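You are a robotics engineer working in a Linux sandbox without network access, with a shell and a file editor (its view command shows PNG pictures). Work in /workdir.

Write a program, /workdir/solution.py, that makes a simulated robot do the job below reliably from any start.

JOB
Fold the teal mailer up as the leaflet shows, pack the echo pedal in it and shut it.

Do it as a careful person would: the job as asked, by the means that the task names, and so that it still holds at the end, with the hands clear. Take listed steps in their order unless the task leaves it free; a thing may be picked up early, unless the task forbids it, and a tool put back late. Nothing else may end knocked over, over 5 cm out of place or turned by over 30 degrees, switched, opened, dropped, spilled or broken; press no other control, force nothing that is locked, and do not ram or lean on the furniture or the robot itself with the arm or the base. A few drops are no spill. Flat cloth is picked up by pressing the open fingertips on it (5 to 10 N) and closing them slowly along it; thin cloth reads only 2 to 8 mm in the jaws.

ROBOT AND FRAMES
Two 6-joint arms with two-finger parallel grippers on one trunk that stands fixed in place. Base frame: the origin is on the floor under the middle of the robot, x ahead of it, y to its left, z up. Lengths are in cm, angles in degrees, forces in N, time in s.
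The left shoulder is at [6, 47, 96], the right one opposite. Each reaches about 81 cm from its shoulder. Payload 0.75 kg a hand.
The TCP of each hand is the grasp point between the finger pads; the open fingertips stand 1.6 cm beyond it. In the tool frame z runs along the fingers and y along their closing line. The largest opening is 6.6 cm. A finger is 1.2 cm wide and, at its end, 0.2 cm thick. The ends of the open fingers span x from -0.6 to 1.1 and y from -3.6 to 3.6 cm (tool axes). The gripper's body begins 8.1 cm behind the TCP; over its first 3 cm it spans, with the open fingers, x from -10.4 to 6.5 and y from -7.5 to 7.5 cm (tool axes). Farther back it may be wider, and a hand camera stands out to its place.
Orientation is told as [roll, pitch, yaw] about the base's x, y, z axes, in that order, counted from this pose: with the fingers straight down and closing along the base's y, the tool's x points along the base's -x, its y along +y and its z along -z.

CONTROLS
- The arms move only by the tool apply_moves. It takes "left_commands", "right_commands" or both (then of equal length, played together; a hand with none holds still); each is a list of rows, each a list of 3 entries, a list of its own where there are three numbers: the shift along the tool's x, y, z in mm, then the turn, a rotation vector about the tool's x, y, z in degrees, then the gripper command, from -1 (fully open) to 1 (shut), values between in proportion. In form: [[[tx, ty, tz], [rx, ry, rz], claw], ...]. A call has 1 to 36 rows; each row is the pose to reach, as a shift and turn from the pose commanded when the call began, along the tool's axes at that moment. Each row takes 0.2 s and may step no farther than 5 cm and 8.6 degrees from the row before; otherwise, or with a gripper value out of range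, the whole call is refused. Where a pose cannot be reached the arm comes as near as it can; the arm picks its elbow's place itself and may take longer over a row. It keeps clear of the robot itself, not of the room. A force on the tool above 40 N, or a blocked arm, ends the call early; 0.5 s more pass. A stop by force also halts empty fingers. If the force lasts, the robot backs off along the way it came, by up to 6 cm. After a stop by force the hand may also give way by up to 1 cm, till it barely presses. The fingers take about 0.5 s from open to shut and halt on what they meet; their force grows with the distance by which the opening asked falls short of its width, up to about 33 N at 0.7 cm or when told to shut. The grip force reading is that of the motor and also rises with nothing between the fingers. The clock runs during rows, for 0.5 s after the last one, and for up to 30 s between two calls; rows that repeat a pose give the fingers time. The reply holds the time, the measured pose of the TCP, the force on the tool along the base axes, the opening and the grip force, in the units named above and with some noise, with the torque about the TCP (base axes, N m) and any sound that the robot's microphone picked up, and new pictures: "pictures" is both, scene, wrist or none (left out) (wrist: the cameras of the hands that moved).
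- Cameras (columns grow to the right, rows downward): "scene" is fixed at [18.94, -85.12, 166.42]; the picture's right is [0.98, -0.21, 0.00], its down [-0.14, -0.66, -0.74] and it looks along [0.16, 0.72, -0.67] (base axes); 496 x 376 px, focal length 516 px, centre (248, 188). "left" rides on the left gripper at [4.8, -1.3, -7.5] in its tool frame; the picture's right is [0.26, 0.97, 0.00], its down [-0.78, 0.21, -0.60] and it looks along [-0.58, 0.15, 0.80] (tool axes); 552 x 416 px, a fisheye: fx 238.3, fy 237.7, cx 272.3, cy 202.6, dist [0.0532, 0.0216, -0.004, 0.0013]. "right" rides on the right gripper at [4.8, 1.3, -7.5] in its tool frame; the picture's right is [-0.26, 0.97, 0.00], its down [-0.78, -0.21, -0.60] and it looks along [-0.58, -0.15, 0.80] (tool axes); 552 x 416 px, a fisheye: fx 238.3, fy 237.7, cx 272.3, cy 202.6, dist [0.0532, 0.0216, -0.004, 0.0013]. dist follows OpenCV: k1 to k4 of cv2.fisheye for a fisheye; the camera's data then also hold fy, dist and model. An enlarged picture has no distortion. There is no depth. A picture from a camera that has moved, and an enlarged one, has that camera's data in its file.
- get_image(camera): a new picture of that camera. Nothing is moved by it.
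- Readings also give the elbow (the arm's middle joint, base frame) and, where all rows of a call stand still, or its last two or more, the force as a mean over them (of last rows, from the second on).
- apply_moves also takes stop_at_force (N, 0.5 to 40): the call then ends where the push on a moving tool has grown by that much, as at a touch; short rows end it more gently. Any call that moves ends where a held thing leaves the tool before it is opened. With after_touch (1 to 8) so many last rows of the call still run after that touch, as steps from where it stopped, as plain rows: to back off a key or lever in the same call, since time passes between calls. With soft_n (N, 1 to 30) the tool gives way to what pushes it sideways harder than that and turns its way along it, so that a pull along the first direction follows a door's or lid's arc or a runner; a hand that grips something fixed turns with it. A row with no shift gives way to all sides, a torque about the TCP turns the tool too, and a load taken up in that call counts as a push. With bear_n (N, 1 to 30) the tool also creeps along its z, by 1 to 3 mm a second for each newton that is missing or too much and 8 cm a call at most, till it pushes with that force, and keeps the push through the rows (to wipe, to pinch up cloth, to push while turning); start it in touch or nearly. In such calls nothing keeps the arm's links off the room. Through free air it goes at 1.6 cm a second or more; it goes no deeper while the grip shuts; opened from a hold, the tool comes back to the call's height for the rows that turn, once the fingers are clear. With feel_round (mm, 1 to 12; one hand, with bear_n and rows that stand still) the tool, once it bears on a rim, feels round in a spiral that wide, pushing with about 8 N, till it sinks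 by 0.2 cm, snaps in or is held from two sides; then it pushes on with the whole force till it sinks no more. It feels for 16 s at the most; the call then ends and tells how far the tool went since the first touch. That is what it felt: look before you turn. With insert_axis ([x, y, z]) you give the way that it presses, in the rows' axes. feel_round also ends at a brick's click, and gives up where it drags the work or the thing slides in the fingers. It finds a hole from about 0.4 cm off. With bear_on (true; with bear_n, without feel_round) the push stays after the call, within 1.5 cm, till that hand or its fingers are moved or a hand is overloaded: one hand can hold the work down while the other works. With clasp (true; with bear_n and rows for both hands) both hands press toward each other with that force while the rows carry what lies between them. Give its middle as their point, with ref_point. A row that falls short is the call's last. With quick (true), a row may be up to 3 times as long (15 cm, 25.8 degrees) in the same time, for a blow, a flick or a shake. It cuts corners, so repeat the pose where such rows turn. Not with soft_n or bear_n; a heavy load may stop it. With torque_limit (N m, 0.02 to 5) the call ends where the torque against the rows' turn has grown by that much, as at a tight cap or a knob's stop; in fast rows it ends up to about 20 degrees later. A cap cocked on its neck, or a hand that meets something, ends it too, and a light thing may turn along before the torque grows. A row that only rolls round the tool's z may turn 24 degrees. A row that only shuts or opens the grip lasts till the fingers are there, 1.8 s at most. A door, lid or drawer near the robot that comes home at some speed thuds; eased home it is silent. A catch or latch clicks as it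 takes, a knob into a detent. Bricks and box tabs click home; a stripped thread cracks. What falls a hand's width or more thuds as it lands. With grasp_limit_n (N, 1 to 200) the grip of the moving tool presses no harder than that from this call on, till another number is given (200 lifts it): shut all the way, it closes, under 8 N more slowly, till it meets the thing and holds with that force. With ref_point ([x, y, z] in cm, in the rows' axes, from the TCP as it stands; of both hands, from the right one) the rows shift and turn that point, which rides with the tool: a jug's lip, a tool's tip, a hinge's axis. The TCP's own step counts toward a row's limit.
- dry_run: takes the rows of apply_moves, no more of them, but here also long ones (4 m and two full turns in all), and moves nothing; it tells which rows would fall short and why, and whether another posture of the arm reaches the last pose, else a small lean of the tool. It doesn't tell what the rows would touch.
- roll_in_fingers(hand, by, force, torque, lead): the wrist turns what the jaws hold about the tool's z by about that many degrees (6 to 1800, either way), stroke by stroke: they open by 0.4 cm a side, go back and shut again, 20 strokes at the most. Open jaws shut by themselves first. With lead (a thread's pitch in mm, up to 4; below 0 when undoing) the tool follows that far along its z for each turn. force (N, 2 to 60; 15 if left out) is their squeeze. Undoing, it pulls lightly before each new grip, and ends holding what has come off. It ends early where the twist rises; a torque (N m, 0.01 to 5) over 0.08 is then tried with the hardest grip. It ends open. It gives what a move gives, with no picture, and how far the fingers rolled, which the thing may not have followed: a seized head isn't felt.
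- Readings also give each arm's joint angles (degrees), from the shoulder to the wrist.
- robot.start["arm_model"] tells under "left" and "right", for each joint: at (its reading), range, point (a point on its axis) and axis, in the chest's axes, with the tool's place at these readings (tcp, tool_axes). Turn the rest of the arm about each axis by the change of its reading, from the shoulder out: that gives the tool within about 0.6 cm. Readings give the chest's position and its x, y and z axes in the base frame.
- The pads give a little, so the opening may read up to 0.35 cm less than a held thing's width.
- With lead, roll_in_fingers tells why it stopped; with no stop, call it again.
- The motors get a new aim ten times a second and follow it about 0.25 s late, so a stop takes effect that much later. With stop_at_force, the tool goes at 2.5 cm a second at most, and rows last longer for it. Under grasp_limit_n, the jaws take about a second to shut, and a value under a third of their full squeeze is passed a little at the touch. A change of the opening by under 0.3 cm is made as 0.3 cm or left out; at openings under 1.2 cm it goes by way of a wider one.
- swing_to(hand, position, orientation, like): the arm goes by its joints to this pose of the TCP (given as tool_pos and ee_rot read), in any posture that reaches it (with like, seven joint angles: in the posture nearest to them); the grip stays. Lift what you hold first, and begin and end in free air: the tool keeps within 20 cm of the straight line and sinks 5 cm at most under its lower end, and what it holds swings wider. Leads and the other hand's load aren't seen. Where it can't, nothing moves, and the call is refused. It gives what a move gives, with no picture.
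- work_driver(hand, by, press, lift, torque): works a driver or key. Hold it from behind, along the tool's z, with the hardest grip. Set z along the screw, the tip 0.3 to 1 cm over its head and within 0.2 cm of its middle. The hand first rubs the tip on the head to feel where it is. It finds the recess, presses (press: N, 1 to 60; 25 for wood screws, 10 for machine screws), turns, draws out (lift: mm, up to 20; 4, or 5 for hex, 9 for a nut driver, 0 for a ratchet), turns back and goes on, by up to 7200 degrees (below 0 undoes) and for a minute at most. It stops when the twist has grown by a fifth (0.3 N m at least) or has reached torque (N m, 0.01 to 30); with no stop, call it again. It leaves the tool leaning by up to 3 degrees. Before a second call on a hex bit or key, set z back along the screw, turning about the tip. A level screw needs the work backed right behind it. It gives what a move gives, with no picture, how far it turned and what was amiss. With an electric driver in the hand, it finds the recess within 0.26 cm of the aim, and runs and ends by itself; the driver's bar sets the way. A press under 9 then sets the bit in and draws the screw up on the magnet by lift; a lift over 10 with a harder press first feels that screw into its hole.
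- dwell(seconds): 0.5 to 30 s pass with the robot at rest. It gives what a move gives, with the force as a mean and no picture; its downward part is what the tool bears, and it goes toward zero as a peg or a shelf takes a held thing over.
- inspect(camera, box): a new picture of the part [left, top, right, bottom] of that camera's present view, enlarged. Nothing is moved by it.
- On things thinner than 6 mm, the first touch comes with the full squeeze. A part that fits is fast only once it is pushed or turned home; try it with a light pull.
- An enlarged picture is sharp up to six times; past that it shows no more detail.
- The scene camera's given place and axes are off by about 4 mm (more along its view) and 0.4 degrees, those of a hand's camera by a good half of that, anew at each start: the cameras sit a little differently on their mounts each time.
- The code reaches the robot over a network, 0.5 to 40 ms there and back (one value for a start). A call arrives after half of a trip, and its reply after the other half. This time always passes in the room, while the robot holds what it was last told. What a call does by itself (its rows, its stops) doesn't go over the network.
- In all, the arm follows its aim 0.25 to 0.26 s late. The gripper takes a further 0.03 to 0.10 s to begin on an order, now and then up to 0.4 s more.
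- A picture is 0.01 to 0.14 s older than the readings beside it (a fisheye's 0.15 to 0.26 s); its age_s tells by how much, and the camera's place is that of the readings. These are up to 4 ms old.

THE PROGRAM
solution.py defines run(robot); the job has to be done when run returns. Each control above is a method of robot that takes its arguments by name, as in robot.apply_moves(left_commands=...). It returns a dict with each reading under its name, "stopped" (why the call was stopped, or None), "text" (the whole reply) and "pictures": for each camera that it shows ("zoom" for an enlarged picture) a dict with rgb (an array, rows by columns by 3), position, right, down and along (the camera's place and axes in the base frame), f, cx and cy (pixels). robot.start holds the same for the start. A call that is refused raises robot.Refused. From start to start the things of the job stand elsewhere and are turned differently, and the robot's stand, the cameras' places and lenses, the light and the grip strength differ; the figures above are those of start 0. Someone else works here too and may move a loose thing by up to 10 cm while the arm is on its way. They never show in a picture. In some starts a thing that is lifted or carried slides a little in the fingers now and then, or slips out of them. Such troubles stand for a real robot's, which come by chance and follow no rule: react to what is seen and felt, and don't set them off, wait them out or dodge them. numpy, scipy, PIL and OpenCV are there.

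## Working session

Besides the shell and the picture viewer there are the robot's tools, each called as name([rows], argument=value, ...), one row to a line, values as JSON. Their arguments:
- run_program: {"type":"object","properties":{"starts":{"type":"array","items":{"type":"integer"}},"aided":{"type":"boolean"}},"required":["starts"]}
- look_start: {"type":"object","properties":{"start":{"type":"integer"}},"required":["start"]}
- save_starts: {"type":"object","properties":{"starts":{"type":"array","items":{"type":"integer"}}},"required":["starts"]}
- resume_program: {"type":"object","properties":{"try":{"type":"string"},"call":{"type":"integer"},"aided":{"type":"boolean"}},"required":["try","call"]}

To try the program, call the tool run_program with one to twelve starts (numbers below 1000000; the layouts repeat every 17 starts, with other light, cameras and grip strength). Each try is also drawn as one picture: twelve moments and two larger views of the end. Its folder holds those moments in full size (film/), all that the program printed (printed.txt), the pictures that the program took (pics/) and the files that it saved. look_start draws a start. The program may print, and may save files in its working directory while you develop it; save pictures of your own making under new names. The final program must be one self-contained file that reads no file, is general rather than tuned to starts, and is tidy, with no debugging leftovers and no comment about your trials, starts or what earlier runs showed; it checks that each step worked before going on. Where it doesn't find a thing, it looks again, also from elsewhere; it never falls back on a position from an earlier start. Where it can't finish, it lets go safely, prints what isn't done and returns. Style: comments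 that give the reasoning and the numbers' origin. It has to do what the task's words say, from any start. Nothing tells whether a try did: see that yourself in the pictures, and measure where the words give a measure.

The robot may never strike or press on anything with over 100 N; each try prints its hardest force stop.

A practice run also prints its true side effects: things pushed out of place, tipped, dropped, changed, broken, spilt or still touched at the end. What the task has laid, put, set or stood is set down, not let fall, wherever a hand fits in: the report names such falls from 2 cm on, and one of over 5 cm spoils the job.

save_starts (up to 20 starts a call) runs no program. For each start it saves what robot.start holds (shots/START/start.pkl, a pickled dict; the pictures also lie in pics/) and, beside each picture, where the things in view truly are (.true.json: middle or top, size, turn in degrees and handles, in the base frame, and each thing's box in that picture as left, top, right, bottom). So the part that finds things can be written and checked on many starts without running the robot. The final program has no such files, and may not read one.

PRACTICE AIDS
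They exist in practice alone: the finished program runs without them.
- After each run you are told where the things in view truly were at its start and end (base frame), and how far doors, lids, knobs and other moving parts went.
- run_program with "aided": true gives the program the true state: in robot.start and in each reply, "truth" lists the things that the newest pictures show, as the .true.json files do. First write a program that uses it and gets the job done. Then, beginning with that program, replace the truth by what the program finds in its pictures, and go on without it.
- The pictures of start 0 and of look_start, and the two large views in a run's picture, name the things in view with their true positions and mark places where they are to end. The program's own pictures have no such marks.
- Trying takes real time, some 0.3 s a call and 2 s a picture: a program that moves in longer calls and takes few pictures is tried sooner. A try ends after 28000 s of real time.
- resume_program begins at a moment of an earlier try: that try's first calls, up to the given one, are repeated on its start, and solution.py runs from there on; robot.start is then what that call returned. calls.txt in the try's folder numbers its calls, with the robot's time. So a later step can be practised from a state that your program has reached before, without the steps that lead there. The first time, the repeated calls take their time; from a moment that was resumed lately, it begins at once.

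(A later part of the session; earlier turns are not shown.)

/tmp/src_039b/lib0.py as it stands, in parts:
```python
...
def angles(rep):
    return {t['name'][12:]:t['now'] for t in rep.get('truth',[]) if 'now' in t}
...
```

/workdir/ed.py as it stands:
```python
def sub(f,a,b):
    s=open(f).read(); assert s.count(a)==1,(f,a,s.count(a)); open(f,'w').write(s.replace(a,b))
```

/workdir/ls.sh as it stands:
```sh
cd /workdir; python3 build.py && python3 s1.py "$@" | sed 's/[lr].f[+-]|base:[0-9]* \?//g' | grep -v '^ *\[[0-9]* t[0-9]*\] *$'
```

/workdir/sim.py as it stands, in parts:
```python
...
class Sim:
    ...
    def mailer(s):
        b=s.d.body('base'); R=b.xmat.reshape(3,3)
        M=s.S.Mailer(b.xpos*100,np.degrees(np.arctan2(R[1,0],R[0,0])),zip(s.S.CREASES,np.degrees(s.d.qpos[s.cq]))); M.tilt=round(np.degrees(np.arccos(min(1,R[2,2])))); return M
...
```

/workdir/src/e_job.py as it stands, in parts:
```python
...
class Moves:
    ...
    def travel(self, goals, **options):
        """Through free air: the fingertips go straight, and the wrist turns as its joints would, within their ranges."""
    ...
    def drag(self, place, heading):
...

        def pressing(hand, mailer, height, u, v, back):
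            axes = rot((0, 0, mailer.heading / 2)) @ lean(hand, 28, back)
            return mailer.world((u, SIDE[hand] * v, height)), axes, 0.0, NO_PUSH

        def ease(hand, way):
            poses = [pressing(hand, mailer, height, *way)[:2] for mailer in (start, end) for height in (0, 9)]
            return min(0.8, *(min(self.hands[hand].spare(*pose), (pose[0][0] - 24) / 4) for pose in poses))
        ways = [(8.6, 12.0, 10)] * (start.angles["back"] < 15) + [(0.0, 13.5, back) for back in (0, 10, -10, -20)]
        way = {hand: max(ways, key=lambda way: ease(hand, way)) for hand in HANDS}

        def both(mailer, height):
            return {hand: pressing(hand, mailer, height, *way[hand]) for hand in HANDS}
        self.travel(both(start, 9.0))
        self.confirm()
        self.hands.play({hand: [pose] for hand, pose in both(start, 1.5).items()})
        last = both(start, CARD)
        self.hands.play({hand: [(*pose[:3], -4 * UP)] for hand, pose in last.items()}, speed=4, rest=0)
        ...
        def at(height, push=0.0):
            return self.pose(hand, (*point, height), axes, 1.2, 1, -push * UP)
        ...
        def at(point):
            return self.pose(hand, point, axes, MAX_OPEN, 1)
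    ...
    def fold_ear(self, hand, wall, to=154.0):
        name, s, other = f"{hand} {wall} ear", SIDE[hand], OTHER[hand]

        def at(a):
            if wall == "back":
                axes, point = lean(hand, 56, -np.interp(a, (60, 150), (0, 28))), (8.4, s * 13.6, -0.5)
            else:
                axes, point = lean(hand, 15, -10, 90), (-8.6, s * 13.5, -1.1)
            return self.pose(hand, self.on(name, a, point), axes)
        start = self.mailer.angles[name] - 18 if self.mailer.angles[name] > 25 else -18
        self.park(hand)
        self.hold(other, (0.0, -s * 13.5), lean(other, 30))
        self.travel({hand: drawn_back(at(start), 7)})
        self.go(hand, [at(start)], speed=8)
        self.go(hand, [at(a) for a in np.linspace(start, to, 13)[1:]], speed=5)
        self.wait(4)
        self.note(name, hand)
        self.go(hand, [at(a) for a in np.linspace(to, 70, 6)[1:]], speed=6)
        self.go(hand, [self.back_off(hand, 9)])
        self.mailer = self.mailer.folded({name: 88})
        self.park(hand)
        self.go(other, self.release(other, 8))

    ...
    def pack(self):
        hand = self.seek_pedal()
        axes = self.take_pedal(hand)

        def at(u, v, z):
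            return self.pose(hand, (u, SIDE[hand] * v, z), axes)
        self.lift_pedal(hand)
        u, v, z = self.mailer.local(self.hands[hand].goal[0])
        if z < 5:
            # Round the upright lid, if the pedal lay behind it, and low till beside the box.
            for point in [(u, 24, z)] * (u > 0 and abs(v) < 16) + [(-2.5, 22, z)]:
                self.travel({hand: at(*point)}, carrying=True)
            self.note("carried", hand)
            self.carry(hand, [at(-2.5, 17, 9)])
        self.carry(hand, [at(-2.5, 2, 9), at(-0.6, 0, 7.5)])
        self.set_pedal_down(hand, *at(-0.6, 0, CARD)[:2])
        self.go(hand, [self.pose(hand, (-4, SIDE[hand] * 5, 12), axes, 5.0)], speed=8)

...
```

```bash
cd /workdir && python - <<'E'
from ed import sub
sub('src/e_job.py',"""        ways = [(8.6, 12.0, 10)] * (start.angles["back"] < 15) + [(0.0, 13.5, back) for back in (0, 10, -10, -20)]
""","""        ways = [(0.0, 13.5, back) for back in (0, 10, -10, -20)]
        if start.angles["back"] < 15:
            ways.insert(0, (8.6, 12.0, 10))
""")
sub('src/e_job.py',"""            for point in [(u, 24, z)] * (u > 0 and abs(v) < 16) + [(-2.5, 22, z)]:
                self.travel({hand: at(*point)}, carrying=True)
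""","""            if u > 0 and abs(v) < 16:
                self.travel({hand: at(u, 24, z)}, carrying=True)
            self.travel({hand: at(-2.5, 22, z)}, carrying=True)
""")
E
grep -n "\] \* (" src/[a-z]_*.py; time sh ls.sh 2>&1 | cut -c1-170 | grep "^==\|look\|Error\|FAIL\|DONE\|STOP\|interr\|File\|down\|carried" | tail -70
```

```text
src/b_arm.py:192:        widths = [row[2] for row in rows[1:]] + [rows[-1][2]] * (rest + 1)
src/d_see.py:113:        across = unit(view.project(self.points + 0.05 * along) - self.pixels)[:, ::-1] * (1, -1)
src/d_see.py:139:    u, v, _ = np.moveaxis(a + f[..., None] * (b - a), -1, 0)
== move the pedal out of the way t22
    18 down [35.9 -0.0 h-27] w4.38
20 look [35.90 -0.04 h-27.0]  
== move the mailer to raise the back wall t45
27 look [31.73 4.84 h-0.2]  
== raise the back wall t61
49 look [28.56 6.87 h-15.1] back85 l.be-3 r.be-19 
== move the mailer to raise the front wall t116
56 look [42.08 5.13 h-15.2] back75 lid-1 l.be-3 r.be-18 
== raise the front wall t130
78 look [45.47 6.13 h1.3] front88 back74 lid-2 l.fe2 l.be-6 r.fe-2 r.be-18 
== move the mailer to fold the left front ear t180
85 look [42.17 7.04 h-3.0] front86 back75 lid-1 l.fe2 l.be-6 r.fe-1 r.be-18 
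== fold the left front ear t193
98 look [42.71 6.85 h-4.9] front77 back79 l.fe105 l.be-6 r.fe-1 r.be-18 
== fold the right front ear t224
111 look [42.80 6.86 h-4.5] front79 back79 l.fe104 l.be-5 r.fe104 r.be-19 
== move the mailer to fold the left back ear t256
118 look [35.20 2.09 h-1.0] front80 back77 lid-1 l.fe104 l.be-5 r.fe103 r.be-20 
== fold the left back ear t270
131 look [35.18 2.10 h-0.9] front81 back78 lid-1 l.fe103 l.be100 r.fe103 r.be-19 
== fold the right back ear t297
  STOP 138 force
interrupted Stopped('force')
143 look [35.57 4.74 h-0.0] front81 back86 l.fe102 l.be99 r.fe102 r.be-31 
== move the mailer to fold the right back ear t322
150 look [35.19 2.05 h-0.8] front82 back81 l.fe102 l.be99 r.fe101 r.be-31 
== fold the right back ear t334
163 look [35.22 2.05 h-0.7] front82 back80 l.fe102 l.be98 r.fe101 r.be-31 
== fold the right back ear t361
176 look [35.24 2.05 h-0.6] front82 back80 l.fe101 l.be97 r.fe100 r.be-31 
== fold the right back ear t388
189 look [35.27 2.05 h-0.5] front82 back80 l.fe101 l.be97 r.fe100 r.be-31 
== fold the right back ear t415
  File "/workdir/solution.py", line 1558, in run
    try: steps(J); print('DONE',len(J.done))
  File "/workdir/solution.py", line 1564, in steps
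  File "/workdir/solution.py", line 1438, in work
FAIL GiveUp('fold the right back ear') 16 ('fold the right back ear',)
real	2m12.959s
user	2m13.021s
sys	0m0.113s
```

```bash
cd /workdir && python - <<'E'
from ed import sub
sub('src/e_job.py',"""        start = self.mailer.angles[name] - 18 if self.mailer.angles[name] > 25 else -18
""","""        # An ear that is not yet folded may be seen edge-on, and then seems up to 16 degrees farther in than it is.
        start = self.mailer.angles[name] - (18 if wall == "back" else 25)
""")
E
time sh ls.sh 2>&1 | cut -c1-170 | grep "^==\|look\|Error\|FAIL\|DONE\|STOP\|interr\|File\|down\|carried" | tail -26
```

```text
98 look [42.73 6.84 h-4.9] front77 back80 l.fe105 l.be-6 r.fe-1 r.be-18 
== fold the right front ear t224
111 look [42.75 6.83 h-4.9] front80 back79 l.fe104 l.be-5 r.fe103 r.be-19 
== move the mailer to fold the left back ear t256
118 look [35.20 2.08 h-1.0] front80 back77 lid-1 l.fe104 l.be-5 r.fe103 r.be-20 
== fold the left back ear t270
131 look [35.18 2.09 h-0.9] front81 back78 lid-1 l.fe103 l.be100 r.fe102 r.be-19 
== fold the right back ear t297
144 look [35.15 2.09 h-1.1] front82 back79 l.fe102 l.be99 r.fe101 r.be101 
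== roll the left side wall t324
169 look [35.31 2.00 h-2.2] front87 back86 l.O89 l.W93 l.I86 l.fe89 l.be89 r.fe100 r.be98 
== roll the right side wall t383
190 look [35.34 2.01 h-1.8] front88 back85 l.O89 l.W86 l.I94 l.fe89 l.be89 r.O89 r.W92 r.I87 r.fe90 r.be90 
== pack the pedal t432
    197 carried w4.38
    201 down r.W90 r.I89 w4.38
204 look [35.41 2.12 h-1.8] front87 back84 l.O89 l.W86 l.I93 l.fe89 l.be89 r.O89 r.W90 r.I90 r.fe89 r.be89 packed
== fold the left wing t462
215 look [35.27 1.99 h-1.1] front87 back84 l.O89 l.W86 l.I93 l.fe89 l.be89 l.wg106 r.O89 r.W88 r.I91 r.fe89 r.be89 packed
== fold the right wing t486
226 look [35.13 2.14 h-1.6] front86 back84 l.O89 l.W86 l.I93 l.fe89 l.be89 l.wg105 r.O89 r.W87 r.I92 r.fe89 r.be89 r.wg105 packed
== fold the tuck flap t510
234 look [37.06 2.14 h-0.9] front86 back85 lid1 flap57 l.O89 l.W87 l.I93 l.fe89 l.be89 l.wg104 r.O89 r.W87 r.I93 r.fe89 r.be89 r.wg103 packed
== shut the lid t531
248 look [36.48 2.21 h-3.0] front83 back91 lid91 flap89 l.O89 l.W86 l.I93 l.fe90 l.be89 l.wg102 r.O89 r.W86 r.I93 r.fe90 r.be89 r.wg101 packed
DONE 18
real	3m51.801s
user	3m51.740s
sys	0m0.134s
```

run_program(starts=[18,36,55,74,94,112,131,149,168,177,203,204], aided=true)

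```text
start 18: the program ran to its end; ended at 648 s after 399 calls; force stops 0; side effects: none; picture: runs/040_start18/film.png
truly, at the start (base frame, cm): teal mailer middle [38.4, 11.0, 74.1], turned -85.0 degrees; echo pedal middle [57.8, -24.1, 76.1], turned -3.0 degrees; teal mailer inside top [38.8, 11.1, 74.3], turned -85.0 degrees; teal mailer front wall middle [29.8, 10.3, 74.1], turned to 0.0 degrees (shut 90.0, open 0.0); teal mailer left front ear middle [28.8, 22.3, 74.1], turned to -0.0 degrees (shut 90.0, open 0.0); teal mailer left outer wall middle [37.3, 23.6, 74.1], turned to -0.0 degrees (shut 90.0, open 0.0); teal mailer right front ear middle [31.0, -1.8, 74.1], turned to -0.0 degrees (shut 90.0, open 0.0); teal mailer back wall middle [47.0, 11.8, 74.1], turned to -0.0 degrees (shut 90.0, open 0.0); teal mailer left wall top middle [37.0, 26.6, 74.1], turned to 0.0 degrees (shut 90.0, open 0.0); teal mailer right outer wall middle [39.5, -1.5, 74.1], turned to -0.0 degrees (shut 90.0, open 0.0); teal mailer left back ear middle [45.8, 23.8, 74.1], turned to 0.0 degrees (shut 90.0, open 0.0); teal mailer left inner wall middle [36.7, 29.7, 74.1], turned to 0.0 degrees (shut 90.0, open 0.0); teal mailer right wall top middle [39.8, -4.6, 74.1], turned to 0.0 degrees (shut 90.0, open 0.0); teal mailer right back ear middle [47.9, -0.3, 74.1], turned to 0.0 degrees (shut 90.0, open 0.0); teal mailer right inner wall middle [40.1, -7.6, 74.1], turned to 0.0 degrees (shut 90.0, open 0.0); teal mailer lid middle [55.5, 12.6, 74.1], turned to -0.0 degrees (shut 90.0, open 0.0)
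truly, at the end (base frame, cm): teal mailer right wall top middle [33.3, -7.2, 79.7], turned to 88.3 degrees (shut 90.0, open 0.0); teal mailer left wall top middle [34.3, 11.8, 79.7], turned to 89.9 degrees (shut 90.0, open 0.0); teal mailer right lid wing middle [33.3, -6.3, 77.4], turned to 92.9 degrees (shut 90.0, open 0.0); teal mailer right outer wall middle [33.2, -7.5, 76.9], turned to 89.5 degrees (shut 90.0, open 0.0); teal mailer left lid wing middle [34.3, 11.0, 77.4], turned to 89.6 degrees (shut 90.0, open 0.0); teal mailer right inner wall middle [33.3, -6.8, 77.0], turned to 90.9 degrees (shut 90.0, open 0.0); teal mailer left outer wall middle [34.4, 12.1, 76.9], turned to 89.5 degrees (shut 90.0, open 0.0); teal mailer left inner wall middle [34.3, 11.4, 76.9], turned to 89.3 degrees (shut 90.0, open 0.0); teal mailer lid middle [33.8, 2.3, 79.4], turned to 90.9 degrees (shut 90.0, open 0.0); teal mailer front wall middle [27.9, 2.6, 76.9], turned to 89.0 degrees (shut 90.0, open 0.0); teal mailer tuck flap middle [28.2, 2.6, 76.8], turned to 88.6 degrees (shut 90.0, open 0.0); teal mailer back wall middle [39.6, 2.0, 76.9], turned to 91.4 degrees (shut 90.0, open 0.0)
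truly, parts that move: teal mailer front wall turns from 90 (shut) to 0 (open) degrees: 0 at the start, -0.1 to 143.8 on the way, 89 at the end; teal mailer left front ear turns from 90 (shut) to 0 (open) degrees: -0 at the start, -23.9 to 149.6 on the way, 89.5 at the end; teal mailer left outer wall turns from 90 (shut) to 0 (open) degrees: -0 at the start, -0.1 to 90.4 on the way, 89.5 at the end; teal mailer right front ear turns from 90 (shut) to 0 (open) degrees: -0 at the start, -16.7 to 155.3 on the way, 89.5 at the end; teal mailer back wall turns from 90 (shut) to 0 (open) degrees: -0 at the start, -0 to 144.6 on the way, 91.4 at the end; teal mailer left wall top turns from 90 (shut) to 0 (open) degrees: 0 at the start, 0 to 97.4 on the way, 89.9 at the end; teal mailer right outer wall turns from 90 (shut) to 0 (open) degrees: -0 at the start, -0.1 to 90.5 on the way, 89.5 at the end; teal mailer left back ear turns from 90 (shut) to 0 (open) degrees: 0 at the start, -22.9 to 151.7 on the way, 89.5 at the end
DONE 18

start 36: the program ran to its end; ended at 657 s after 399 calls; force stops 0; side effects: none; picture: runs/040_start36/film.png
truly, at the start (base frame, cm): teal mailer middle [25.9, 6.5, 74.1], turned -87.0 degrees; echo pedal middle [53.1, -23.7, 76.1], turned -111.0 degrees; teal mailer inside top [26.3, 6.5, 74.3], turned -87.0 degrees; teal mailer right inner wall middle [26.9, -12.2, 74.1], turned to 0.0 degrees (shut 90.0, open 0.0); teal mailer right wall top middle [26.7, -9.1, 74.1], turned to 0.0 degrees (shut 90.0, open 0.0); teal mailer right back ear middle [35.1, -5.1, 74.1], turned to 0.0 degrees (shut 90.0, open 0.0); teal mailer back wall middle [34.6, 7.0, 74.1], turned to -0.0 degrees (shut 90.0, open 0.0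); teal mailer right outer wall middle [26.6, -6.1, 74.1], turned to -0.0 degrees (shut 90.0, open 0.0); teal mailer right lid wing middle [43.8, -3.3, 74.1], turned to 0.0 degrees (shut 90.0, open 0.0); teal mailer left back ear middle [33.8, 19.0, 74.1], turned to 0.0 degrees (shut 90.0, open 0.0); teal mailer lid middle [43.1, 7.4, 74.1], turned to -0.0 degrees (shut 90.0, open 0.0); teal mailer left lid wing middle [42.7, 18.1, 74.1], turned to 0.0 degrees (shut 90.0, open 0.0); teal mailer left outer wall middle [25.3, 19.1, 74.1], turned to -0.0 degrees (shut 90.0, open 0.0); teal mailer left wall top middle [25.2, 22.2, 74.1], turned to 0.0 degrees (shut 90.0, open 0.0); teal mailer right front ear middle [18.0, -6.0, 74.1], turned to -0.0 degrees (shut 90.0, open 0.0); teal mailer front wall middle [17.3, 6.1, 74.1], turned to 0.0 degrees (shut 90.0, open 0.0)
truly, at the end (base frame, cm): teal mailer right wall top middle [32.9, -7.5, 79.7], turned to 82.1 degrees (shut 90.0, open 0.0); teal mailer left wall top middle [34.5, 11.5, 79.6], turned to 91.3 degrees (shut 90.0, open 0.0); teal mailer right lid wing middle [32.9, -6.7, 77.4], turned to 89.7 degrees (shut 90.0, open 0.0); teal mailer right outer wall middle [32.8, -7.8, 76.9], turned to 89.5 degrees (shut 90.0, open 0.0); teal mailer right inner wall middle [32.9, -7.1, 77.0], turned to 97.1 degrees (shut 90.0, open 0.0); teal mailer left lid wing middle [34.4, 10.6, 77.4], turned to 90.8 degrees (shut 90.0, open 0.0); teal mailer left outer wall middle [34.5, 11.8, 76.9], turned to 89.5 degrees (shut 90.0, open 0.0); teal mailer left inner wall middle [34.4, 11.1, 76.9], turned to 88.0 degrees (shut 90.0, open 0.0); teal mailer lid middle [33.7, 2.0, 79.4], turned to 90.9 degrees (shut 90.0, open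 0.0); teal mailer front wall middle [27.7, 2.5, 76.9], turned to 89.0 degrees (shut 90.0, open 0.0); teal mailer tuck flap middle [28.0, 2.5, 76.8], turned to 88.6 degrees (shut 90.0, open 0.0); teal mailer back wall middle [39.5, 1.5, 76.9], turned to 91.4 degrees (shut 90.0, open 0.0); mailer leaflet middle [70.1, 9.4, 87.3], turned -90.0 degrees
truly, parts that move: teal mailer right inner wall turns from 90 (shut) to 0 (open) degrees: 0 at the start, 0 to 109.4 on the way, 97.1 at the end; teal mailer right wall top turns from 90 (shut) to 0 (open) degrees: 0 at the start, 0 to 98 on the way, 82.1 at the end; teal mailer right back ear turns from 90 (shut) to 0 (open) degrees: 0 at the start, -21.4 to 152 on the way, 89.5 at the end; teal mailer back wall turns from 90 (shut) to 0 (open) degrees: -0 at the start, -0 to 145.4 on the way, 91.4 at the end; teal mailer right outer wall turns from 90 (shut) to 0 (open) degrees: -0 at the start, -0.1 to 90.5 on the way, 89.5 at the end; teal mailer right lid wing turns from 90 (shut) to 0 (open) degrees: 0 at the start, 0 to 155.6 on the way, 89.7 at the end; teal mailer left back ear turns from 90 (shut) to 0 (open) degrees: 0 at the start, -24 to 151.5 on the way, 89.5 at the end; teal mailer lid turns from 90 (shut) to 0 (open) degrees: -0 at the start, -3 to 90.9 on the way, 90.9 at the end
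DONE 18

start 55: the program ran to its end; ended at 659 s after 399 calls; force stops 0; side effects: none; picture: runs/040_start55/film.png
truly, at the start (base frame, cm): teal mailer middle [30.9, 4.0, 74.1], turned -69.0 degrees; echo pedal middle [60.3, -23.7, 76.1], turned 88.0 degrees; teal mailer inside top [31.2, 4.2, 74.3], turned -69.0 degrees; teal mailer back wall middle [39.0, 7.1, 74.1], turned to -0.0 degrees (shut 90.0, open 0.0); teal mailer left back ear middle [34.6, 18.4, 74.1], turned to 0.0 degrees (shut 90.0, open 0.0); teal mailer left outer wall middle [26.4, 15.8, 74.1], turned to -0.0 degrees (shut 90.0, open 0.0); teal mailer lid middle [46.9, 10.1, 74.1], turned to -0.0 degrees (shut 90.0, open 0.0); teal mailer left wall top middle [25.3, 18.7, 74.1], turned to 0.0 degrees (shut 90.0, open 0.0); teal mailer front wall middle [22.8, 1.0, 74.1], turned to 0.0 degrees (shut 90.0, open 0.0); teal mailer left lid wing middle [43.3, 20.2, 74.1], turned to 0.0 degrees (shut 90.0, open 0.0); teal mailer right inner wall middle [37.5, -13.5, 74.1], turned to 0.0 degrees (shut 90.0, open 0.0); teal mailer left front ear middle [18.6, 12.3, 74.1], turned to -0.0 degrees (shut 90.0, open 0.0); teal mailer right back ear middle [43.1, -4.3, 74.1], turned to 0.0 degrees (shut 90.0, open 0.0); teal mailer left inner wall middle [24.3, 21.5, 74.1], turned to 0.0 degrees (shut 90.0, open 0.0); teal mailer right outer wall middle [35.3, -7.7, 74.1], turned to -0.0 degrees (shut 90.0, open 0.0); teal mailer right wall top middle [36.4, -10.6, 74.1], turned to 0.0 degrees (shut 90.0, open 0.0)
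truly, at the end (base frame, cm): teal mailer right wall top middle [33.0, -7.3, 79.6], turned to 91.3 degrees (shut 90.0, open 0.0); teal mailer left wall top middle [34.3, 11.8, 79.7], turned to 88.8 degrees (shut 90.0, open 0.0); teal mailer right lid wing middle [33.0, -6.5, 77.4], turned to 89.3 degrees (shut 90.0, open 0.0); teal mailer right outer wall middle [33.0, -7.6, 76.9], turned to 89.5 degrees (shut 90.0, open 0.0); teal mailer right inner wall middle [33.0, -6.9, 76.9], turned to 88.0 degrees (shut 90.0, open 0.0); teal mailer left lid wing middle [34.2, 11.0, 77.4], turned to 88.9 degrees (shut 90.0, open 0.0); teal mailer left outer wall middle [34.3, 12.1, 76.9], turned to 89.5 degrees (shut 90.0, open 0.0); teal mailer left inner wall middle [34.3, 11.4, 77.0], turned to 90.5 degrees (shut 90.0, open 0.0); teal mailer lid middle [33.7, 2.2, 79.4], turned to 90.9 degrees (shut 90.0, open 0.0); teal mailer front wall middle [27.7, 2.6, 76.9], turned to 89.0 degrees (shut 90.0, open 0.0); teal mailer tuck flap middle [28.0, 2.6, 76.8], turned to 88.7 degrees (shut 90.0, open 0.0); teal mailer back wall middle [39.5, 1.9, 76.9], turned to 91.4 degrees (shut 90.0, open 0.0)
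truly, parts that move: teal mailer back wall turns from 90 (shut) to 0 (open) degrees: -0 at the start, -0 to 144.5 on the way, 91.4 at the end; teal mailer left back ear turns from 90 (shut) to 0 (open) degrees: 0 at the start, -23 to 148.6 on the way, 89.5 at the end; teal mailer left outer wall turns from 90 (shut) to 0 (open) degrees: -0 at the start, -0.1 to 90.4 on the way, 89.5 at the end; teal mailer lid turns from 90 (shut) to 0 (open) degrees: -0 at the start, -2.4 to 90.9 on the way, 90.9 at the end; teal mailer left wall top turns from 90 (shut) to 0 (open) degrees: 0 at the start, 0 to 97.7 on the way, 88.8 at the end; teal mailer front wall turns from 90 (shut) to 0 (open) degrees: 0 at the start, 0 to 144.4 on the way, 89 at the end; teal mailer left lid wing turns from 90 (shut) to 0 (open) degrees: 0 at the start, 0 to 152.3 on the way, 88.9 at the end; teal mailer right inner wall turns from 90 (shut) to 0 (open) degrees: 0 at the start, -0.1 to 109.8 on the way, 88 at the end
DONE 18

start 74: the program ran to its end; ended at 705 s after 438 calls; force stops 2, the hardest at 40 N; side effects: none; picture: runs/040_start74/film.png
truly, at the start (base frame, cm): teal mailer middle [30.5, 0.3, 74.1], turned -56.0 degrees; echo pedal middle [55.9, -22.1, 76.1], turned -94.0 degrees; teal mailer inside top [30.8, 0.5, 74.3], turned -56.0 degrees; teal mailer right inner wall middle [41.0, -15.2, 74.1], turned to 0.0 degrees (shut 90.0, open 0.0); teal mailer right front ear middle [30.2, -14.5, 74.1], turned to -0.0 degrees (shut 90.0, open 0.0); teal mailer right wall top middle [39.3, -12.7, 74.1], turned to 0.0 degrees (shut 90.0, open 0.0); teal mailer right outer wall middle [37.6, -10.2, 74.1], turned to -0.0 degrees (shut 90.0, open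 0.0); teal mailer left back ear middle [30.8, 15.0, 74.1], turned to 0.0 degrees (shut 90.0, open 0.0); teal mailer back wall middle [37.7, 5.1, 74.1], turned to -0.0 degrees (shut 90.0, open 0.0); teal mailer left lid wing middle [38.8, 18.8, 74.1], turned to 0.0 degrees (shut 90.0, open 0.0); teal mailer lid middle [44.7, 9.9, 74.1], turned to -0.0 degrees (shut 90.0, open 0.0); teal mailer left outer wall middle [23.4, 10.7, 74.1], turned to -0.0 degrees (shut 90.0, open 0.0); teal mailer right back ear middle [44.3, -5.0, 74.1], turned to 0.0 degrees (shut 90.0, open 0.0); teal mailer left wall top middle [21.7, 13.2, 74.1], turned to 0.0 degrees (shut 90.0, open 0.0); teal mailer front wall middle [23.4, -4.6, 74.1], turned to 0.0 degrees (shut 90.0, open 0.0); teal mailer left inner wall middle [20.0, 15.8, 74.1], turned to 0.0 degrees (shut 90.0, open 0.0)
truly, at the end (base frame, cm): teal mailer right wall top middle [34.0, -7.6, 79.6], turned to 91.5 degrees (shut 90.0, open 0.0); teal mailer left wall top middle [35.2, 11.4, 79.7], turned to 84.1 degrees (shut 90.0, open 0.0); teal mailer right lid wing middle [34.1, -6.8, 77.4], turned to 89.5 degrees (shut 90.0, open 0.0); teal mailer left lid wing middle [35.1, 10.6, 77.4], turned to 88.9 degrees (shut 90.0, open 0.0); teal mailer right outer wall middle [34.0, -8.0, 76.9], turned to 89.5 degrees (shut 90.0, open 0.0); teal mailer left outer wall middle [35.2, 11.7, 76.9], turned to 89.5 degrees (shut 90.0, open 0.0); teal mailer left inner wall middle [35.2, 11.0, 77.0], turned to 95.1 degrees (shut 90.0, open 0.0); teal mailer right inner wall middle [34.1, -7.2, 76.9], turned to 87.8 degrees (shut 90.0, open 0.0); teal mailer lid middle [34.6, 1.9, 79.4], turned to 90.9 degrees (shut 90.0, open 0.0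); teal mailer front wall middle [28.7, 2.2, 76.9], turned to 88.9 degrees (shut 90.0, open 0.0); teal mailer tuck flap middle [29.0, 2.2, 76.8], turned to 88.6 degrees (shut 90.0, open 0.0); teal mailer back wall middle [40.4, 1.5, 76.9], turned to 91.4 degrees (shut 90.0, open 0.0); mailer leaflet middle [72.0, 9.4, 87.3], turned -89.0 degrees
truly, parts that move: teal mailer right inner wall turns from 90 (shut) to 0 (open) degrees: 0 at the start, -0.1 to 108.7 on the way, 87.8 at the end; teal mailer right front ear turns from 90 (shut) to 0 (open) degrees: -0 at the start, -11.5 to 151.2 on the way, 89.5 at the end; teal mailer right wall top turns from 90 (shut) to 0 (open) degrees: 0 at the start, 0 to 96.4 on the way, 91.5 at the end; teal mailer right outer wall turns from 90 (shut) to 0 (open) degrees: -0 at the start, -0.2 to 90.4 on the way, 89.5 at the end; teal mailer left back ear turns from 90 (shut) to 0 (open) degrees: 0 at the start, -18.7 to 153.5 on the way, 89.5 at the end; teal mailer back wall turns from 90 (shut) to 0 (open) degrees: -0 at the start, -0 to 142 on the way, 91.4 at the end; teal mailer left lid wing turns from 90 (shut) to 0 (open) degrees: 0 at the start, 0 to 153.5 on the way, 88.9 at the end; teal mailer lid turns from 90 (shut) to 0 (open) degrees: -0 at the start, -3.2 to 90.9 on the way, 90.9 at the end
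DONE 20

start 94: the program ran to its end; ended at 649 s after 402 calls; force stops 0; side effects: none; picture: runs/040_start94/film.png
truly, at the start (base frame, cm): teal mailer middle [33.0, 4.2, 74.1], turned -67.0 degrees; echo pedal middle [57.5, -24.2, 76.1], turned 22.0 degrees; teal mailer inside top [33.4, 4.3, 74.3], turned -67.0 degrees; teal mailer right inner wall middle [40.4, -13.0, 74.1], turned to 0.0 degrees (shut 90.0, open 0.0); teal mailer right wall top middle [39.2, -10.2, 74.1], turned to 0.0 degrees (shut 90.0, open 0.0); teal mailer right front ear middle [29.9, -10.3, 74.1], turned to -0.0 degrees (shut 90.0, open 0.0); teal mailer right outer wall middle [38.0, -7.4, 74.1], turned to -0.0 degrees (shut 90.0, open 0.0); teal mailer left outer wall middle [28.0, 15.8, 74.1], turned to -0.0 degrees (shut 90.0, open 0.0); teal mailer left back ear middle [36.0, 18.7, 74.1], turned to 0.0 degrees (shut 90.0, open 0.0); teal mailer back wall middle [41.0, 7.6, 74.1], turned to -0.0 degrees (shut 90.0, open 0.0); teal mailer left wall top middle [26.8, 18.6, 74.1], turned to 0.0 degrees (shut 90.0, open 0.0); teal mailer right back ear middle [45.6, -3.6, 74.1], turned to 0.0 degrees (shut 90.0, open 0.0); teal mailer left inner wall middle [25.6, 21.4, 74.1], turned to 0.0 degrees (shut 90.0, open 0.0); teal mailer left front ear middle [20.4, 11.9, 74.1], turned to -0.0 degrees (shut 90.0, open 0.0); teal mailer front wall middle [25.1, 0.8, 74.1], turned to 0.0 degrees (shut 90.0, open 0.0); teal mailer left lid wing middle [44.7, 20.8, 74.1], turned to 0.0 degrees (shut 90.0, open 0.0)
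truly, at the end (base frame, cm): teal mailer right wall top middle [32.8, -7.3, 79.6], turned to 91.9 degrees (shut 90.0, open 0.0); teal mailer left wall top middle [34.6, 11.7, 79.7], turned to 90.1 degrees (shut 90.0, open 0.0); teal mailer right lid wing middle [32.9, -6.5, 77.4], turned to 88.9 degrees (shut 90.0, open 0.0); teal mailer left lid wing middle [34.4, 10.8, 77.4], turned to 91.0 degrees (shut 90.0, open 0.0); teal mailer right outer wall middle [32.8, -7.6, 76.9], turned to 89.5 degrees (shut 90.0, open 0.0); teal mailer left outer wall middle [34.6, 12.0, 76.9], turned to 89.5 degrees (shut 90.0, open 0.0); teal mailer right inner wall middle [32.9, -6.9, 76.9], turned to 87.4 degrees (shut 90.0, open 0.0); teal mailer left inner wall middle [34.5, 11.3, 76.9], turned to 89.1 degrees (shut 90.0, open 0.0); teal mailer lid middle [33.7, 2.2, 79.4], turned to 90.9 degrees (shut 90.0, open 0.0); teal mailer front wall middle [27.8, 2.7, 76.9], turned to 89.0 degrees (shut 90.0, open 0.0); teal mailer tuck flap middle [28.1, 2.7, 76.8], turned to 88.7 degrees (shut 90.0, open 0.0); teal mailer back wall middle [39.5, 1.7, 76.9], turned to 91.4 degrees (shut 90.0, open 0.0)
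truly, parts that move: teal mailer right inner wall turns from 90 (shut) to 0 (open) degrees: 0 at the start, -0.1 to 109.1 on the way, 87.4 at the end; teal mailer right wall top turns from 90 (shut) to 0 (open) degrees: 0 at the start, 0 to 97.9 on the way, 91.9 at the end; teal mailer right front ear turns from 90 (shut) to 0 (open) degrees: -0 at the start, -17 to 153.4 on the way, 89.5 at the end; teal mailer right outer wall turns from 90 (shut) to 0 (open) degrees: -0 at the start, -0.1 to 90.5 on the way, 89.5 at the end; teal mailer left outer wall turns from 90 (shut) to 0 (open) degrees: -0 at the start, -0.1 to 90.4 on the way, 89.5 at the end; teal mailer left back ear turns from 90 (shut) to 0 (open) degrees: 0 at the start, -22.9 to 152.7 on the way, 89.5 at the end; teal mailer back wall turns from 90 (shut) to 0 (open) degrees: -0 at the start, -0 to 144.9 on the way, 91.4 at the end; teal mailer left wall top turns from 90 (shut) to 0 (open) degrees: 0 at the start, 0 to 98.7 on the way, 90.1 at the end
DONE 18

start 112: the program ran to its end; ended at 652 s after 402 calls; force stops 0; side effects: none; picture: runs/040_start112/film.png
truly, at the start (base frame, cm): teal mailer middle [31.6, -4.0, 74.1], turned -71.0 degrees; echo pedal middle [60.5, -25.0, 76.1], turned 32.0 degrees; teal mailer inside top [32.0, -3.9, 74.3], turned -71.0 degrees; teal mailer left outer wall middle [27.5, 7.9, 74.1], turned to -0.0 degrees (shut 90.0, open 0.0); teal mailer left wall top middle [26.5, 10.8, 74.1], turned to 0.0 degrees (shut 90.0, open 0.0); teal mailer left inner wall middle [25.5, 13.7, 74.1], turned to 0.0 degrees (shut 90.0, open 0.0); teal mailer left back ear middle [35.7, 10.2, 74.1], turned to 0.0 degrees (shut 90.0, open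 0.0); teal mailer left front ear middle [19.6, 4.7, 74.1], turned to -0.0 degrees (shut 90.0, open 0.0); teal mailer right inner wall middle [37.7, -21.7, 74.1], turned to 0.0 degrees (shut 90.0, open 0.0); teal mailer back wall middle [39.8, -1.2, 74.1], turned to -0.0 degrees (shut 90.0, open 0.0); teal mailer front wall middle [23.4, -6.8, 74.1], turned to 0.0 degrees (shut 90.0, open 0.0); teal mailer right wall top middle [36.7, -18.8, 74.1], turned to 0.0 degrees (shut 90.0, open 0.0); teal mailer left lid wing middle [44.4, 11.8, 74.1], turned to 0.0 degrees (shut 90.0, open 0.0); teal mailer right outer wall middle [35.7, -15.9, 74.1], turned to -0.0 degrees (shut 90.0, open 0.0); teal mailer lid middle [47.8, 1.6, 74.1], turned to -0.0 degrees (shut 90.0, open 0.0); teal mailer right front ear middle [27.5, -18.2, 74.1], turned to -0.0 degrees (shut 90.0, open 0.0)
truly, at the end (base frame, cm): teal mailer left wall top middle [34.1, 11.7, 79.7], turned to 87.5 degrees (shut 90.0, open 0.0); teal mailer right wall top middle [32.7, -7.3, 79.7], turned to 82.4 degrees (shut 90.0, open 0.0); teal mailer left lid wing middle [34.0, 10.9, 77.4], turned to 90.2 degrees (shut 90.0, open 0.0); teal mailer right lid wing middle [32.7, -6.4, 77.4], turned to 91.5 degrees (shut 90.0, open 0.0); teal mailer left outer wall middle [34.1, 12.1, 76.9], turned to 89.5 degrees (shut 90.0, open 0.0); teal mailer right outer wall middle [32.7, -7.6, 76.9], turned to 89.5 degrees (shut 90.0, open 0.0); teal mailer left inner wall middle [34.0, 11.3, 77.0], turned to 91.7 degrees (shut 90.0, open 0.0); teal mailer right inner wall middle [32.7, -6.9, 77.0], turned to 96.8 degrees (shut 90.0, open 0.0); teal mailer lid middle [33.4, 2.2, 79.4], turned to 90.9 degrees (shut 90.0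, open 0.0); teal mailer front wall middle [27.5, 2.6, 76.9], turned to 89.0 degrees (shut 90.0, open 0.0); teal mailer tuck flap middle [27.8, 2.6, 76.8], turned to 88.7 degrees (shut 90.0, open 0.0); teal mailer back wall middle [39.2, 1.8, 76.9], turned to 91.4 degrees (shut 90.0, open 0.0)
truly, parts that move: teal mailer left outer wall turns from 90 (shut) to 0 (open) degrees: -0 at the start, -0.1 to 90.5 on the way, 89.5 at the end; teal mailer left wall top turns from 90 (shut) to 0 (open) degrees: 0 at the start, 0 to 96.8 on the way, 87.5 at the end; teal mailer left inner wall turns from 90 (shut) to 0 (open) degrees: 0 at the start, 0 to 110.4 on the way, 91.7 at the end; teal mailer left back ear turns from 90 (shut) to 0 (open) degrees: 0 at the start, -21.2 to 154.3 on the way, 89.5 at the end; teal mailer left front ear turns from 90 (shut) to 0 (open) degrees: -0 at the start, -23 to 150.4 on the way, 89.5 at the end; teal mailer right inner wall turns from 90 (shut) to 0 (open) degrees: 0 at the start, 0 to 109.8 on the way, 96.8 at the end; teal mailer back wall turns from 90 (shut) to 0 (open) degrees: -0 at the start, -0 to 143.7 on the way, 91.4 at the end; teal mailer front wall turns from 90 (shut) to 0 (open) degrees: 0 at the start, 0 to 143.5 on the way, 89 at the end
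DONE 18

start 131: the program ran to its end; ended at 645 s after 399 calls; force stops 0; side effects: none; picture: runs/040_start131/film.png
truly, at the start (base frame, cm): teal mailer middle [34.1, -3.5, 74.1], turned -79.0 degrees; echo pedal middle [60.2, -23.4, 76.1], turned 91.0 degrees; teal mailer inside top [34.5, -3.4, 74.3], turned -79.0 degrees; teal mailer left outer wall middle [31.8, 8.9, 74.1], turned to -0.0 degrees (shut 90.0, open 0.0); teal mailer left back ear middle [40.2, 10.0, 74.1], turned to 0.0 degrees (shut 90.0, open 0.0); teal mailer left wall top middle [31.2, 12.0, 74.1], turned to 0.0 degrees (shut 90.0, open 0.0); teal mailer left inner wall middle [30.6, 14.9, 74.1], turned to 0.0 degrees (shut 90.0, open 0.0); teal mailer back wall middle [42.6, -1.9, 74.1], turned to -0.0 degrees (shut 90.0, open 0.0); teal mailer left front ear middle [23.5, 6.9, 74.1], turned to -0.0 degrees (shut 90.0, open 0.0); teal mailer left lid wing middle [49.1, 10.2, 74.1], turned to 0.0 degrees (shut 90.0, open 0.0); teal mailer right inner wall middle [37.5, -21.9, 74.1], turned to 0.0 degrees (shut 90.0, open 0.0); teal mailer front wall middle [25.6, -5.1, 74.1], turned to 0.0 degrees (shut 90.0, open 0.0); teal mailer right wall top middle [37.0, -18.9, 74.1], turned to 0.0 degrees (shut 90.0, open 0.0); teal mailer lid middle [50.9, -0.3, 74.1], turned to -0.0 degrees (shut 90.0, open 0.0); teal mailer right outer wall middle [36.4, -15.9, 74.1], turned to -0.0 degrees (shut 90.0, open 0.0); teal mailer right back ear middle [44.7, -13.8, 74.1], turned to 0.0 degrees (shut 90.0, open 0.0)
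truly, at the end (base frame, cm): teal mailer right wall top middle [35.5, -7.5, 79.6], turned to 92.9 degrees (shut 90.0, open 0.0); teal mailer left wall top middle [36.5, 11.5, 79.7], turned to 84.2 degrees (shut 90.0, open 0.0); teal mailer right lid wing middle [35.5, -6.6, 77.4], turned to 90.4 degrees (shut 90.0, open 0.0); teal mailer right outer wall middle [35.5, -7.8, 76.9], turned to 89.5 degrees (shut 90.0, open 0.0); teal mailer left lid wing middle [36.4, 10.7, 77.4], turned to 90.0 degrees (shut 90.0, open 0.0); teal mailer right inner wall middle [35.5, -7.1, 76.9], turned to 86.4 degrees (shut 90.0, open 0.0); teal mailer left outer wall middle [36.5, 11.9, 76.9], turned to 89.5 degrees (shut 90.0, open 0.0); teal mailer left inner wall middle [36.5, 11.2, 77.0], turned to 95.0 degrees (shut 90.0, open 0.0); teal mailer lid middle [36.0, 2.0, 79.4], turned to 90.9 degrees (shut 90.0, open 0.0); teal mailer front wall middle [30.0, 2.3, 76.9], turned to 89.0 degrees (shut 90.0, open 0.0); teal mailer tuck flap middle [30.3, 2.3, 76.8], turned to 88.7 degrees (shut 90.0, open 0.0); teal mailer back wall middle [41.8, 1.7, 76.9], turned to 91.4 degrees (shut 90.0, open 0.0); mailer leaflet middle [73.8, 3.1, 87.3], turned -80.0 degrees
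truly, parts that move: teal mailer left outer wall turns from 90 (shut) to 0 (open) degrees: -0 at the start, -0.1 to 90.5 on the way, 89.5 at the end; teal mailer left back ear turns from 90 (shut) to 0 (open) degrees: 0 at the start, -22.5 to 152.5 on the way, 89.5 at the end; teal mailer left wall top turns from 90 (shut) to 0 (open) degrees: 0 at the start, 0 to 94 on the way, 84.2 at the end; teal mailer left inner wall turns from 90 (shut) to 0 (open) degrees: 0 at the start, 0 to 109.6 on the way, 95 at the end; teal mailer back wall turns from 90 (shut) to 0 (open) degrees: -0 at the start, -0 to 144.3 on the way, 91.4 at the end; teal mailer left front ear turns from 90 (shut) to 0 (open) degrees: -0 at the start, -22.3 to 147.5 on the way, 89.5 at the end; teal mailer left lid wing turns from 90 (shut) to 0 (open) degrees: 0 at the start, 0 to 155.9 on the way, 90 at the end; teal mailer right inner wall turns from 90 (shut) to 0 (open) degrees: 0 at the start, 0 to 110.2 on the way, 86.4 at the end
DONE 18

start 149: the program ran to its end; ended at 645 s after 388 calls; force stops 0; side effects: none; picture: runs/040_start149/film.png
truly, at the start (base frame, cm): teal mailer middle [29.5, -0.3, 74.1], turned -74.0 degrees; echo pedal middle [52.4, -23.7, 76.1], turned 79.0 degrees; teal mailer inside top [29.9, -0.2, 74.3], turned -74.0 degrees; teal mailer right inner wall middle [34.7, -18.3, 74.1], turned to 0.0 degrees (shut 90.0, open 0.0); teal mailer right wall top middle [33.9, -15.4, 74.1], turned to 0.0 degrees (shut 90.0, open 0.0); teal mailer right outer wall middle [33.0, -12.4, 74.1], turned to -0.0 degrees (shut 90.0, open 0.0); teal mailer right back ear middle [41.1, -9.6, 74.1], turned to 0.0 degrees (shut 90.0, open 0.0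); teal mailer right front ear middle [24.7, -14.3, 74.1], turned to -0.0 degrees (shut 90.0, open 0.0); teal mailer left outer wall middle [26.1, 11.8, 74.1], turned to -0.0 degrees (shut 90.0, open 0.0); teal mailer right lid wing middle [49.1, -5.8, 74.1], turned to 0.0 degrees (shut 90.0, open 0.0); teal mailer left wall top middle [25.2, 14.7, 74.1], turned to 0.0 degrees (shut 90.0, open 0.0); teal mailer left front ear middle [18.0, 8.9, 74.1], turned to -0.0 degrees (shut 90.0, open 0.0); teal mailer left back ear middle [34.4, 13.7, 74.1], turned to 0.0 degrees (shut 90.0, open 0.0); teal mailer front wall middle [21.3, -2.7, 74.1], turned to 0.0 degrees (shut 90.0, open 0.0); teal mailer back wall middle [37.9, 2.1, 74.1], turned to -0.0 degrees (shut 90.0, open 0.0); teal mailer left inner wall middle [24.4, 17.7, 74.1], turned to 0.0 degrees (shut 90.0, open 0.0)
truly, at the end (base frame, cm): teal mailer right wall top middle [35.0, -6.3, 79.6], turned to 92.4 degrees (shut 90.0, open 0.0); teal mailer left wall top middle [36.2, 12.7, 79.6], turned to 90.8 degrees (shut 90.0, open 0.0); teal mailer right lid wing middle [35.0, -5.4, 77.4], turned to 91.8 degrees (shut 90.0, open 0.0); teal mailer right outer wall middle [35.0, -6.6, 76.9], turned to 89.5 degrees (shut 90.0, open 0.0); teal mailer right inner wall middle [35.0, -5.9, 76.9], turned to 86.9 degrees (shut 90.0, open 0.0); teal mailer left lid wing middle [36.1, 11.9, 77.4], turned to 89.3 degrees (shut 90.0, open 0.0); teal mailer left outer wall middle [36.2, 13.1, 76.9], turned to 89.5 degrees (shut 90.0, open 0.0); teal mailer left inner wall middle [36.2, 12.3, 76.9], turned to 88.5 degrees (shut 90.0, open 0.0); teal mailer lid middle [35.6, 3.2, 79.4], turned to 90.9 degrees (shut 90.0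, open 0.0); teal mailer front wall middle [29.7, 3.6, 76.9], turned to 88.9 degrees (shut 90.0, open 0.0); teal mailer tuck flap middle [30.0, 3.6, 76.8], turned to 88.6 degrees (shut 90.0, open 0.0); teal mailer back wall middle [41.4, 2.8, 76.9], turned to 91.4 degrees (shut 90.0, open 0.0)
truly, parts that move: teal mailer right inner wall turns from 90 (shut) to 0 (open) degrees: 0 at the start, -0.1 to 108.7 on the way, 86.9 at the end; teal mailer right wall top turns from 90 (shut) to 0 (open) degrees: 0 at the start, 0 to 97.7 on the way, 92.4 at the end; teal mailer right outer wall turns from 90 (shut) to 0 (open) degrees: -0 at the start, -0.1 to 90.5 on the way, 89.5 at the end; teal mailer right back ear turns from 90 (shut) to 0 (open) degrees: 0 at the start, -20.4 to 154.1 on the way, 89.5 at the end; teal mailer right front ear turns from 90 (shut) to 0 (open) degrees: -0 at the start, -17.8 to 155 on the way, 89.5 at the end; teal mailer left outer wall turns from 90 (shut) to 0 (open) degrees: -0 at the start, -0.1 to 90.5 on the way, 89.5 at the end; teal mailer right lid wing turns from 90 (shut) to 0 (open) degrees: 0 at the start, 0 to 158.6 on the way, 91.8 at the end; teal mailer left wall top turns from 90 (shut) to 0 (open) degrees: 0 at the start, 0 to 98.4 on the way, 90.8 at the end
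DONE 17

start 168: the program ran to its end; ended at 672 s after 406 calls; force stops 0; side effects: none; picture: runs/040_start168/film.png
truly, at the start (base frame, cm): teal mailer middle [35.8, 6.9, 74.1], turned -110.0 degrees; echo pedal middle [59.2, -23.2, 76.1], turned 109.0 degrees; teal mailer inside top [36.2, 6.8, 74.3], turned -110.0 degrees; teal mailer right inner wall middle [29.4, -10.7, 74.1], turned to 0.0 degrees (shut 90.0, open 0.0); teal mailer right wall top middle [30.4, -7.8, 74.1], turned to 0.0 degrees (shut 90.0, open 0.0); teal mailer right back ear middle [39.7, -7.4, 74.1], turned to 0.0 degrees (shut 90.0, open 0.0); teal mailer right outer wall middle [31.5, -4.9, 74.1], turned to -0.0 degrees (shut 90.0, open 0.0); teal mailer front wall middle [27.8, 9.9, 74.1], turned to 0.0 degrees (shut 90.0, open 0.0); teal mailer left front ear middle [32.0, 21.2, 74.1], turned to -0.0 degrees (shut 90.0, open 0.0); teal mailer left outer wall middle [40.2, 18.7, 74.1], turned to -0.0 degrees (shut 90.0, open 0.0); teal mailer right lid wing middle [48.4, -9.1, 74.1], turned to 0.0 degrees (shut 90.0, open 0.0); teal mailer right front ear middle [23.7, -1.5, 74.1], turned to -0.0 degrees (shut 90.0, open 0.0); teal mailer left wall top middle [41.3, 21.6, 74.1], turned to 0.0 degrees (shut 90.0, open 0.0); teal mailer back wall middle [44.0, 3.9, 74.1], turned to -0.0 degrees (shut 90.0, open 0.0); teal mailer left back ear middle [48.0, 15.3, 74.1], turned to 0.0 degrees (shut 90.0, open 0.0); teal mailer left inner wall middle [42.3, 24.5, 74.1], turned to 0.0 degrees (shut 90.0, open 0.0)
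truly, at the end (base frame, cm): teal mailer right wall top middle [34.9, -6.0, 79.6], turned to 90.7 degrees (shut 90.0, open 0.0); teal mailer left wall top middle [36.7, 12.9, 79.7], turned to 85.1 degrees (shut 90.0, open 0.0); teal mailer right lid wing middle [34.9, -5.2, 77.4], turned to 89.8 degrees (shut 90.0, open 0.0); teal mailer left lid wing middle [36.6, 12.1, 77.4], turned to 90.2 degrees (shut 90.0, open 0.0); teal mailer right outer wall middle [34.9, -6.4, 76.9], turned to 89.5 degrees (shut 90.0, open 0.0); teal mailer left outer wall middle [36.8, 13.3, 76.9], turned to 89.5 degrees (shut 90.0, open 0.0); teal mailer right inner wall middle [34.9, -5.7, 76.9], turned to 88.6 degrees (shut 90.0, open 0.0); teal mailer left inner wall middle [36.7, 12.5, 77.0], turned to 94.1 degrees (shut 90.0, open 0.0); teal mailer lid middle [35.8, 3.4, 79.4], turned to 90.9 degrees (shut 90.0, open 0.0); teal mailer front wall middle [29.9, 4.0, 76.9], turned to 88.3 degrees (shut 90.0, open 0.0); teal mailer tuck flap middle [30.2, 4.0, 76.8], turned to 88.6 degrees (shut 90.0, open 0.0); teal mailer back wall middle [41.6, 2.9, 76.9], turned to 91.4 degrees (shut 90.0, open 0.0)
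truly, parts that move: teal mailer right inner wall turns from 90 (shut) to 0 (open) degrees: 0 at the start, -0.1 to 110.7 on the way, 88.6 at the end; teal mailer right wall top turns from 90 (shut) to 0 (open) degrees: 0 at the start, -0.1 to 94.4 on the way, 90.7 at the end; teal mailer right back ear turns from 90 (shut) to 0 (open) degrees: 0 at the start, -14.2 to 151.2 on the way, 89.5 at the end; teal mailer right outer wall turns from 90 (shut) to 0 (open) degrees: -0 at the start, -0.1 to 90.5 on the way, 89.5 at the end; teal mailer front wall turns from 90 (shut) to 0 (open) degrees: 0 at the start, 0 to 143.3 on the way, 88.3 at the end; teal mailer left front ear turns from 90 (shut) to 0 (open) degrees: -0 at the start, -21.1 to 151.8 on the way, 89.5 at the end; teal mailer left outer wall turns from 90 (shut) to 0 (open) degrees: -0 at the start, -0.1 to 90.4 on the way, 89.5 at the end; teal mailer right lid wing turns from 90 (shut) to 0 (open) degrees: 0 at the start, 0 to 156.4 on the way, 89.8 at the end
DONE 18

start 177: the program ran to its end; ended at 654 s after 402 calls; force stops 0; side effects: none; picture: runs/040_start177/film.png
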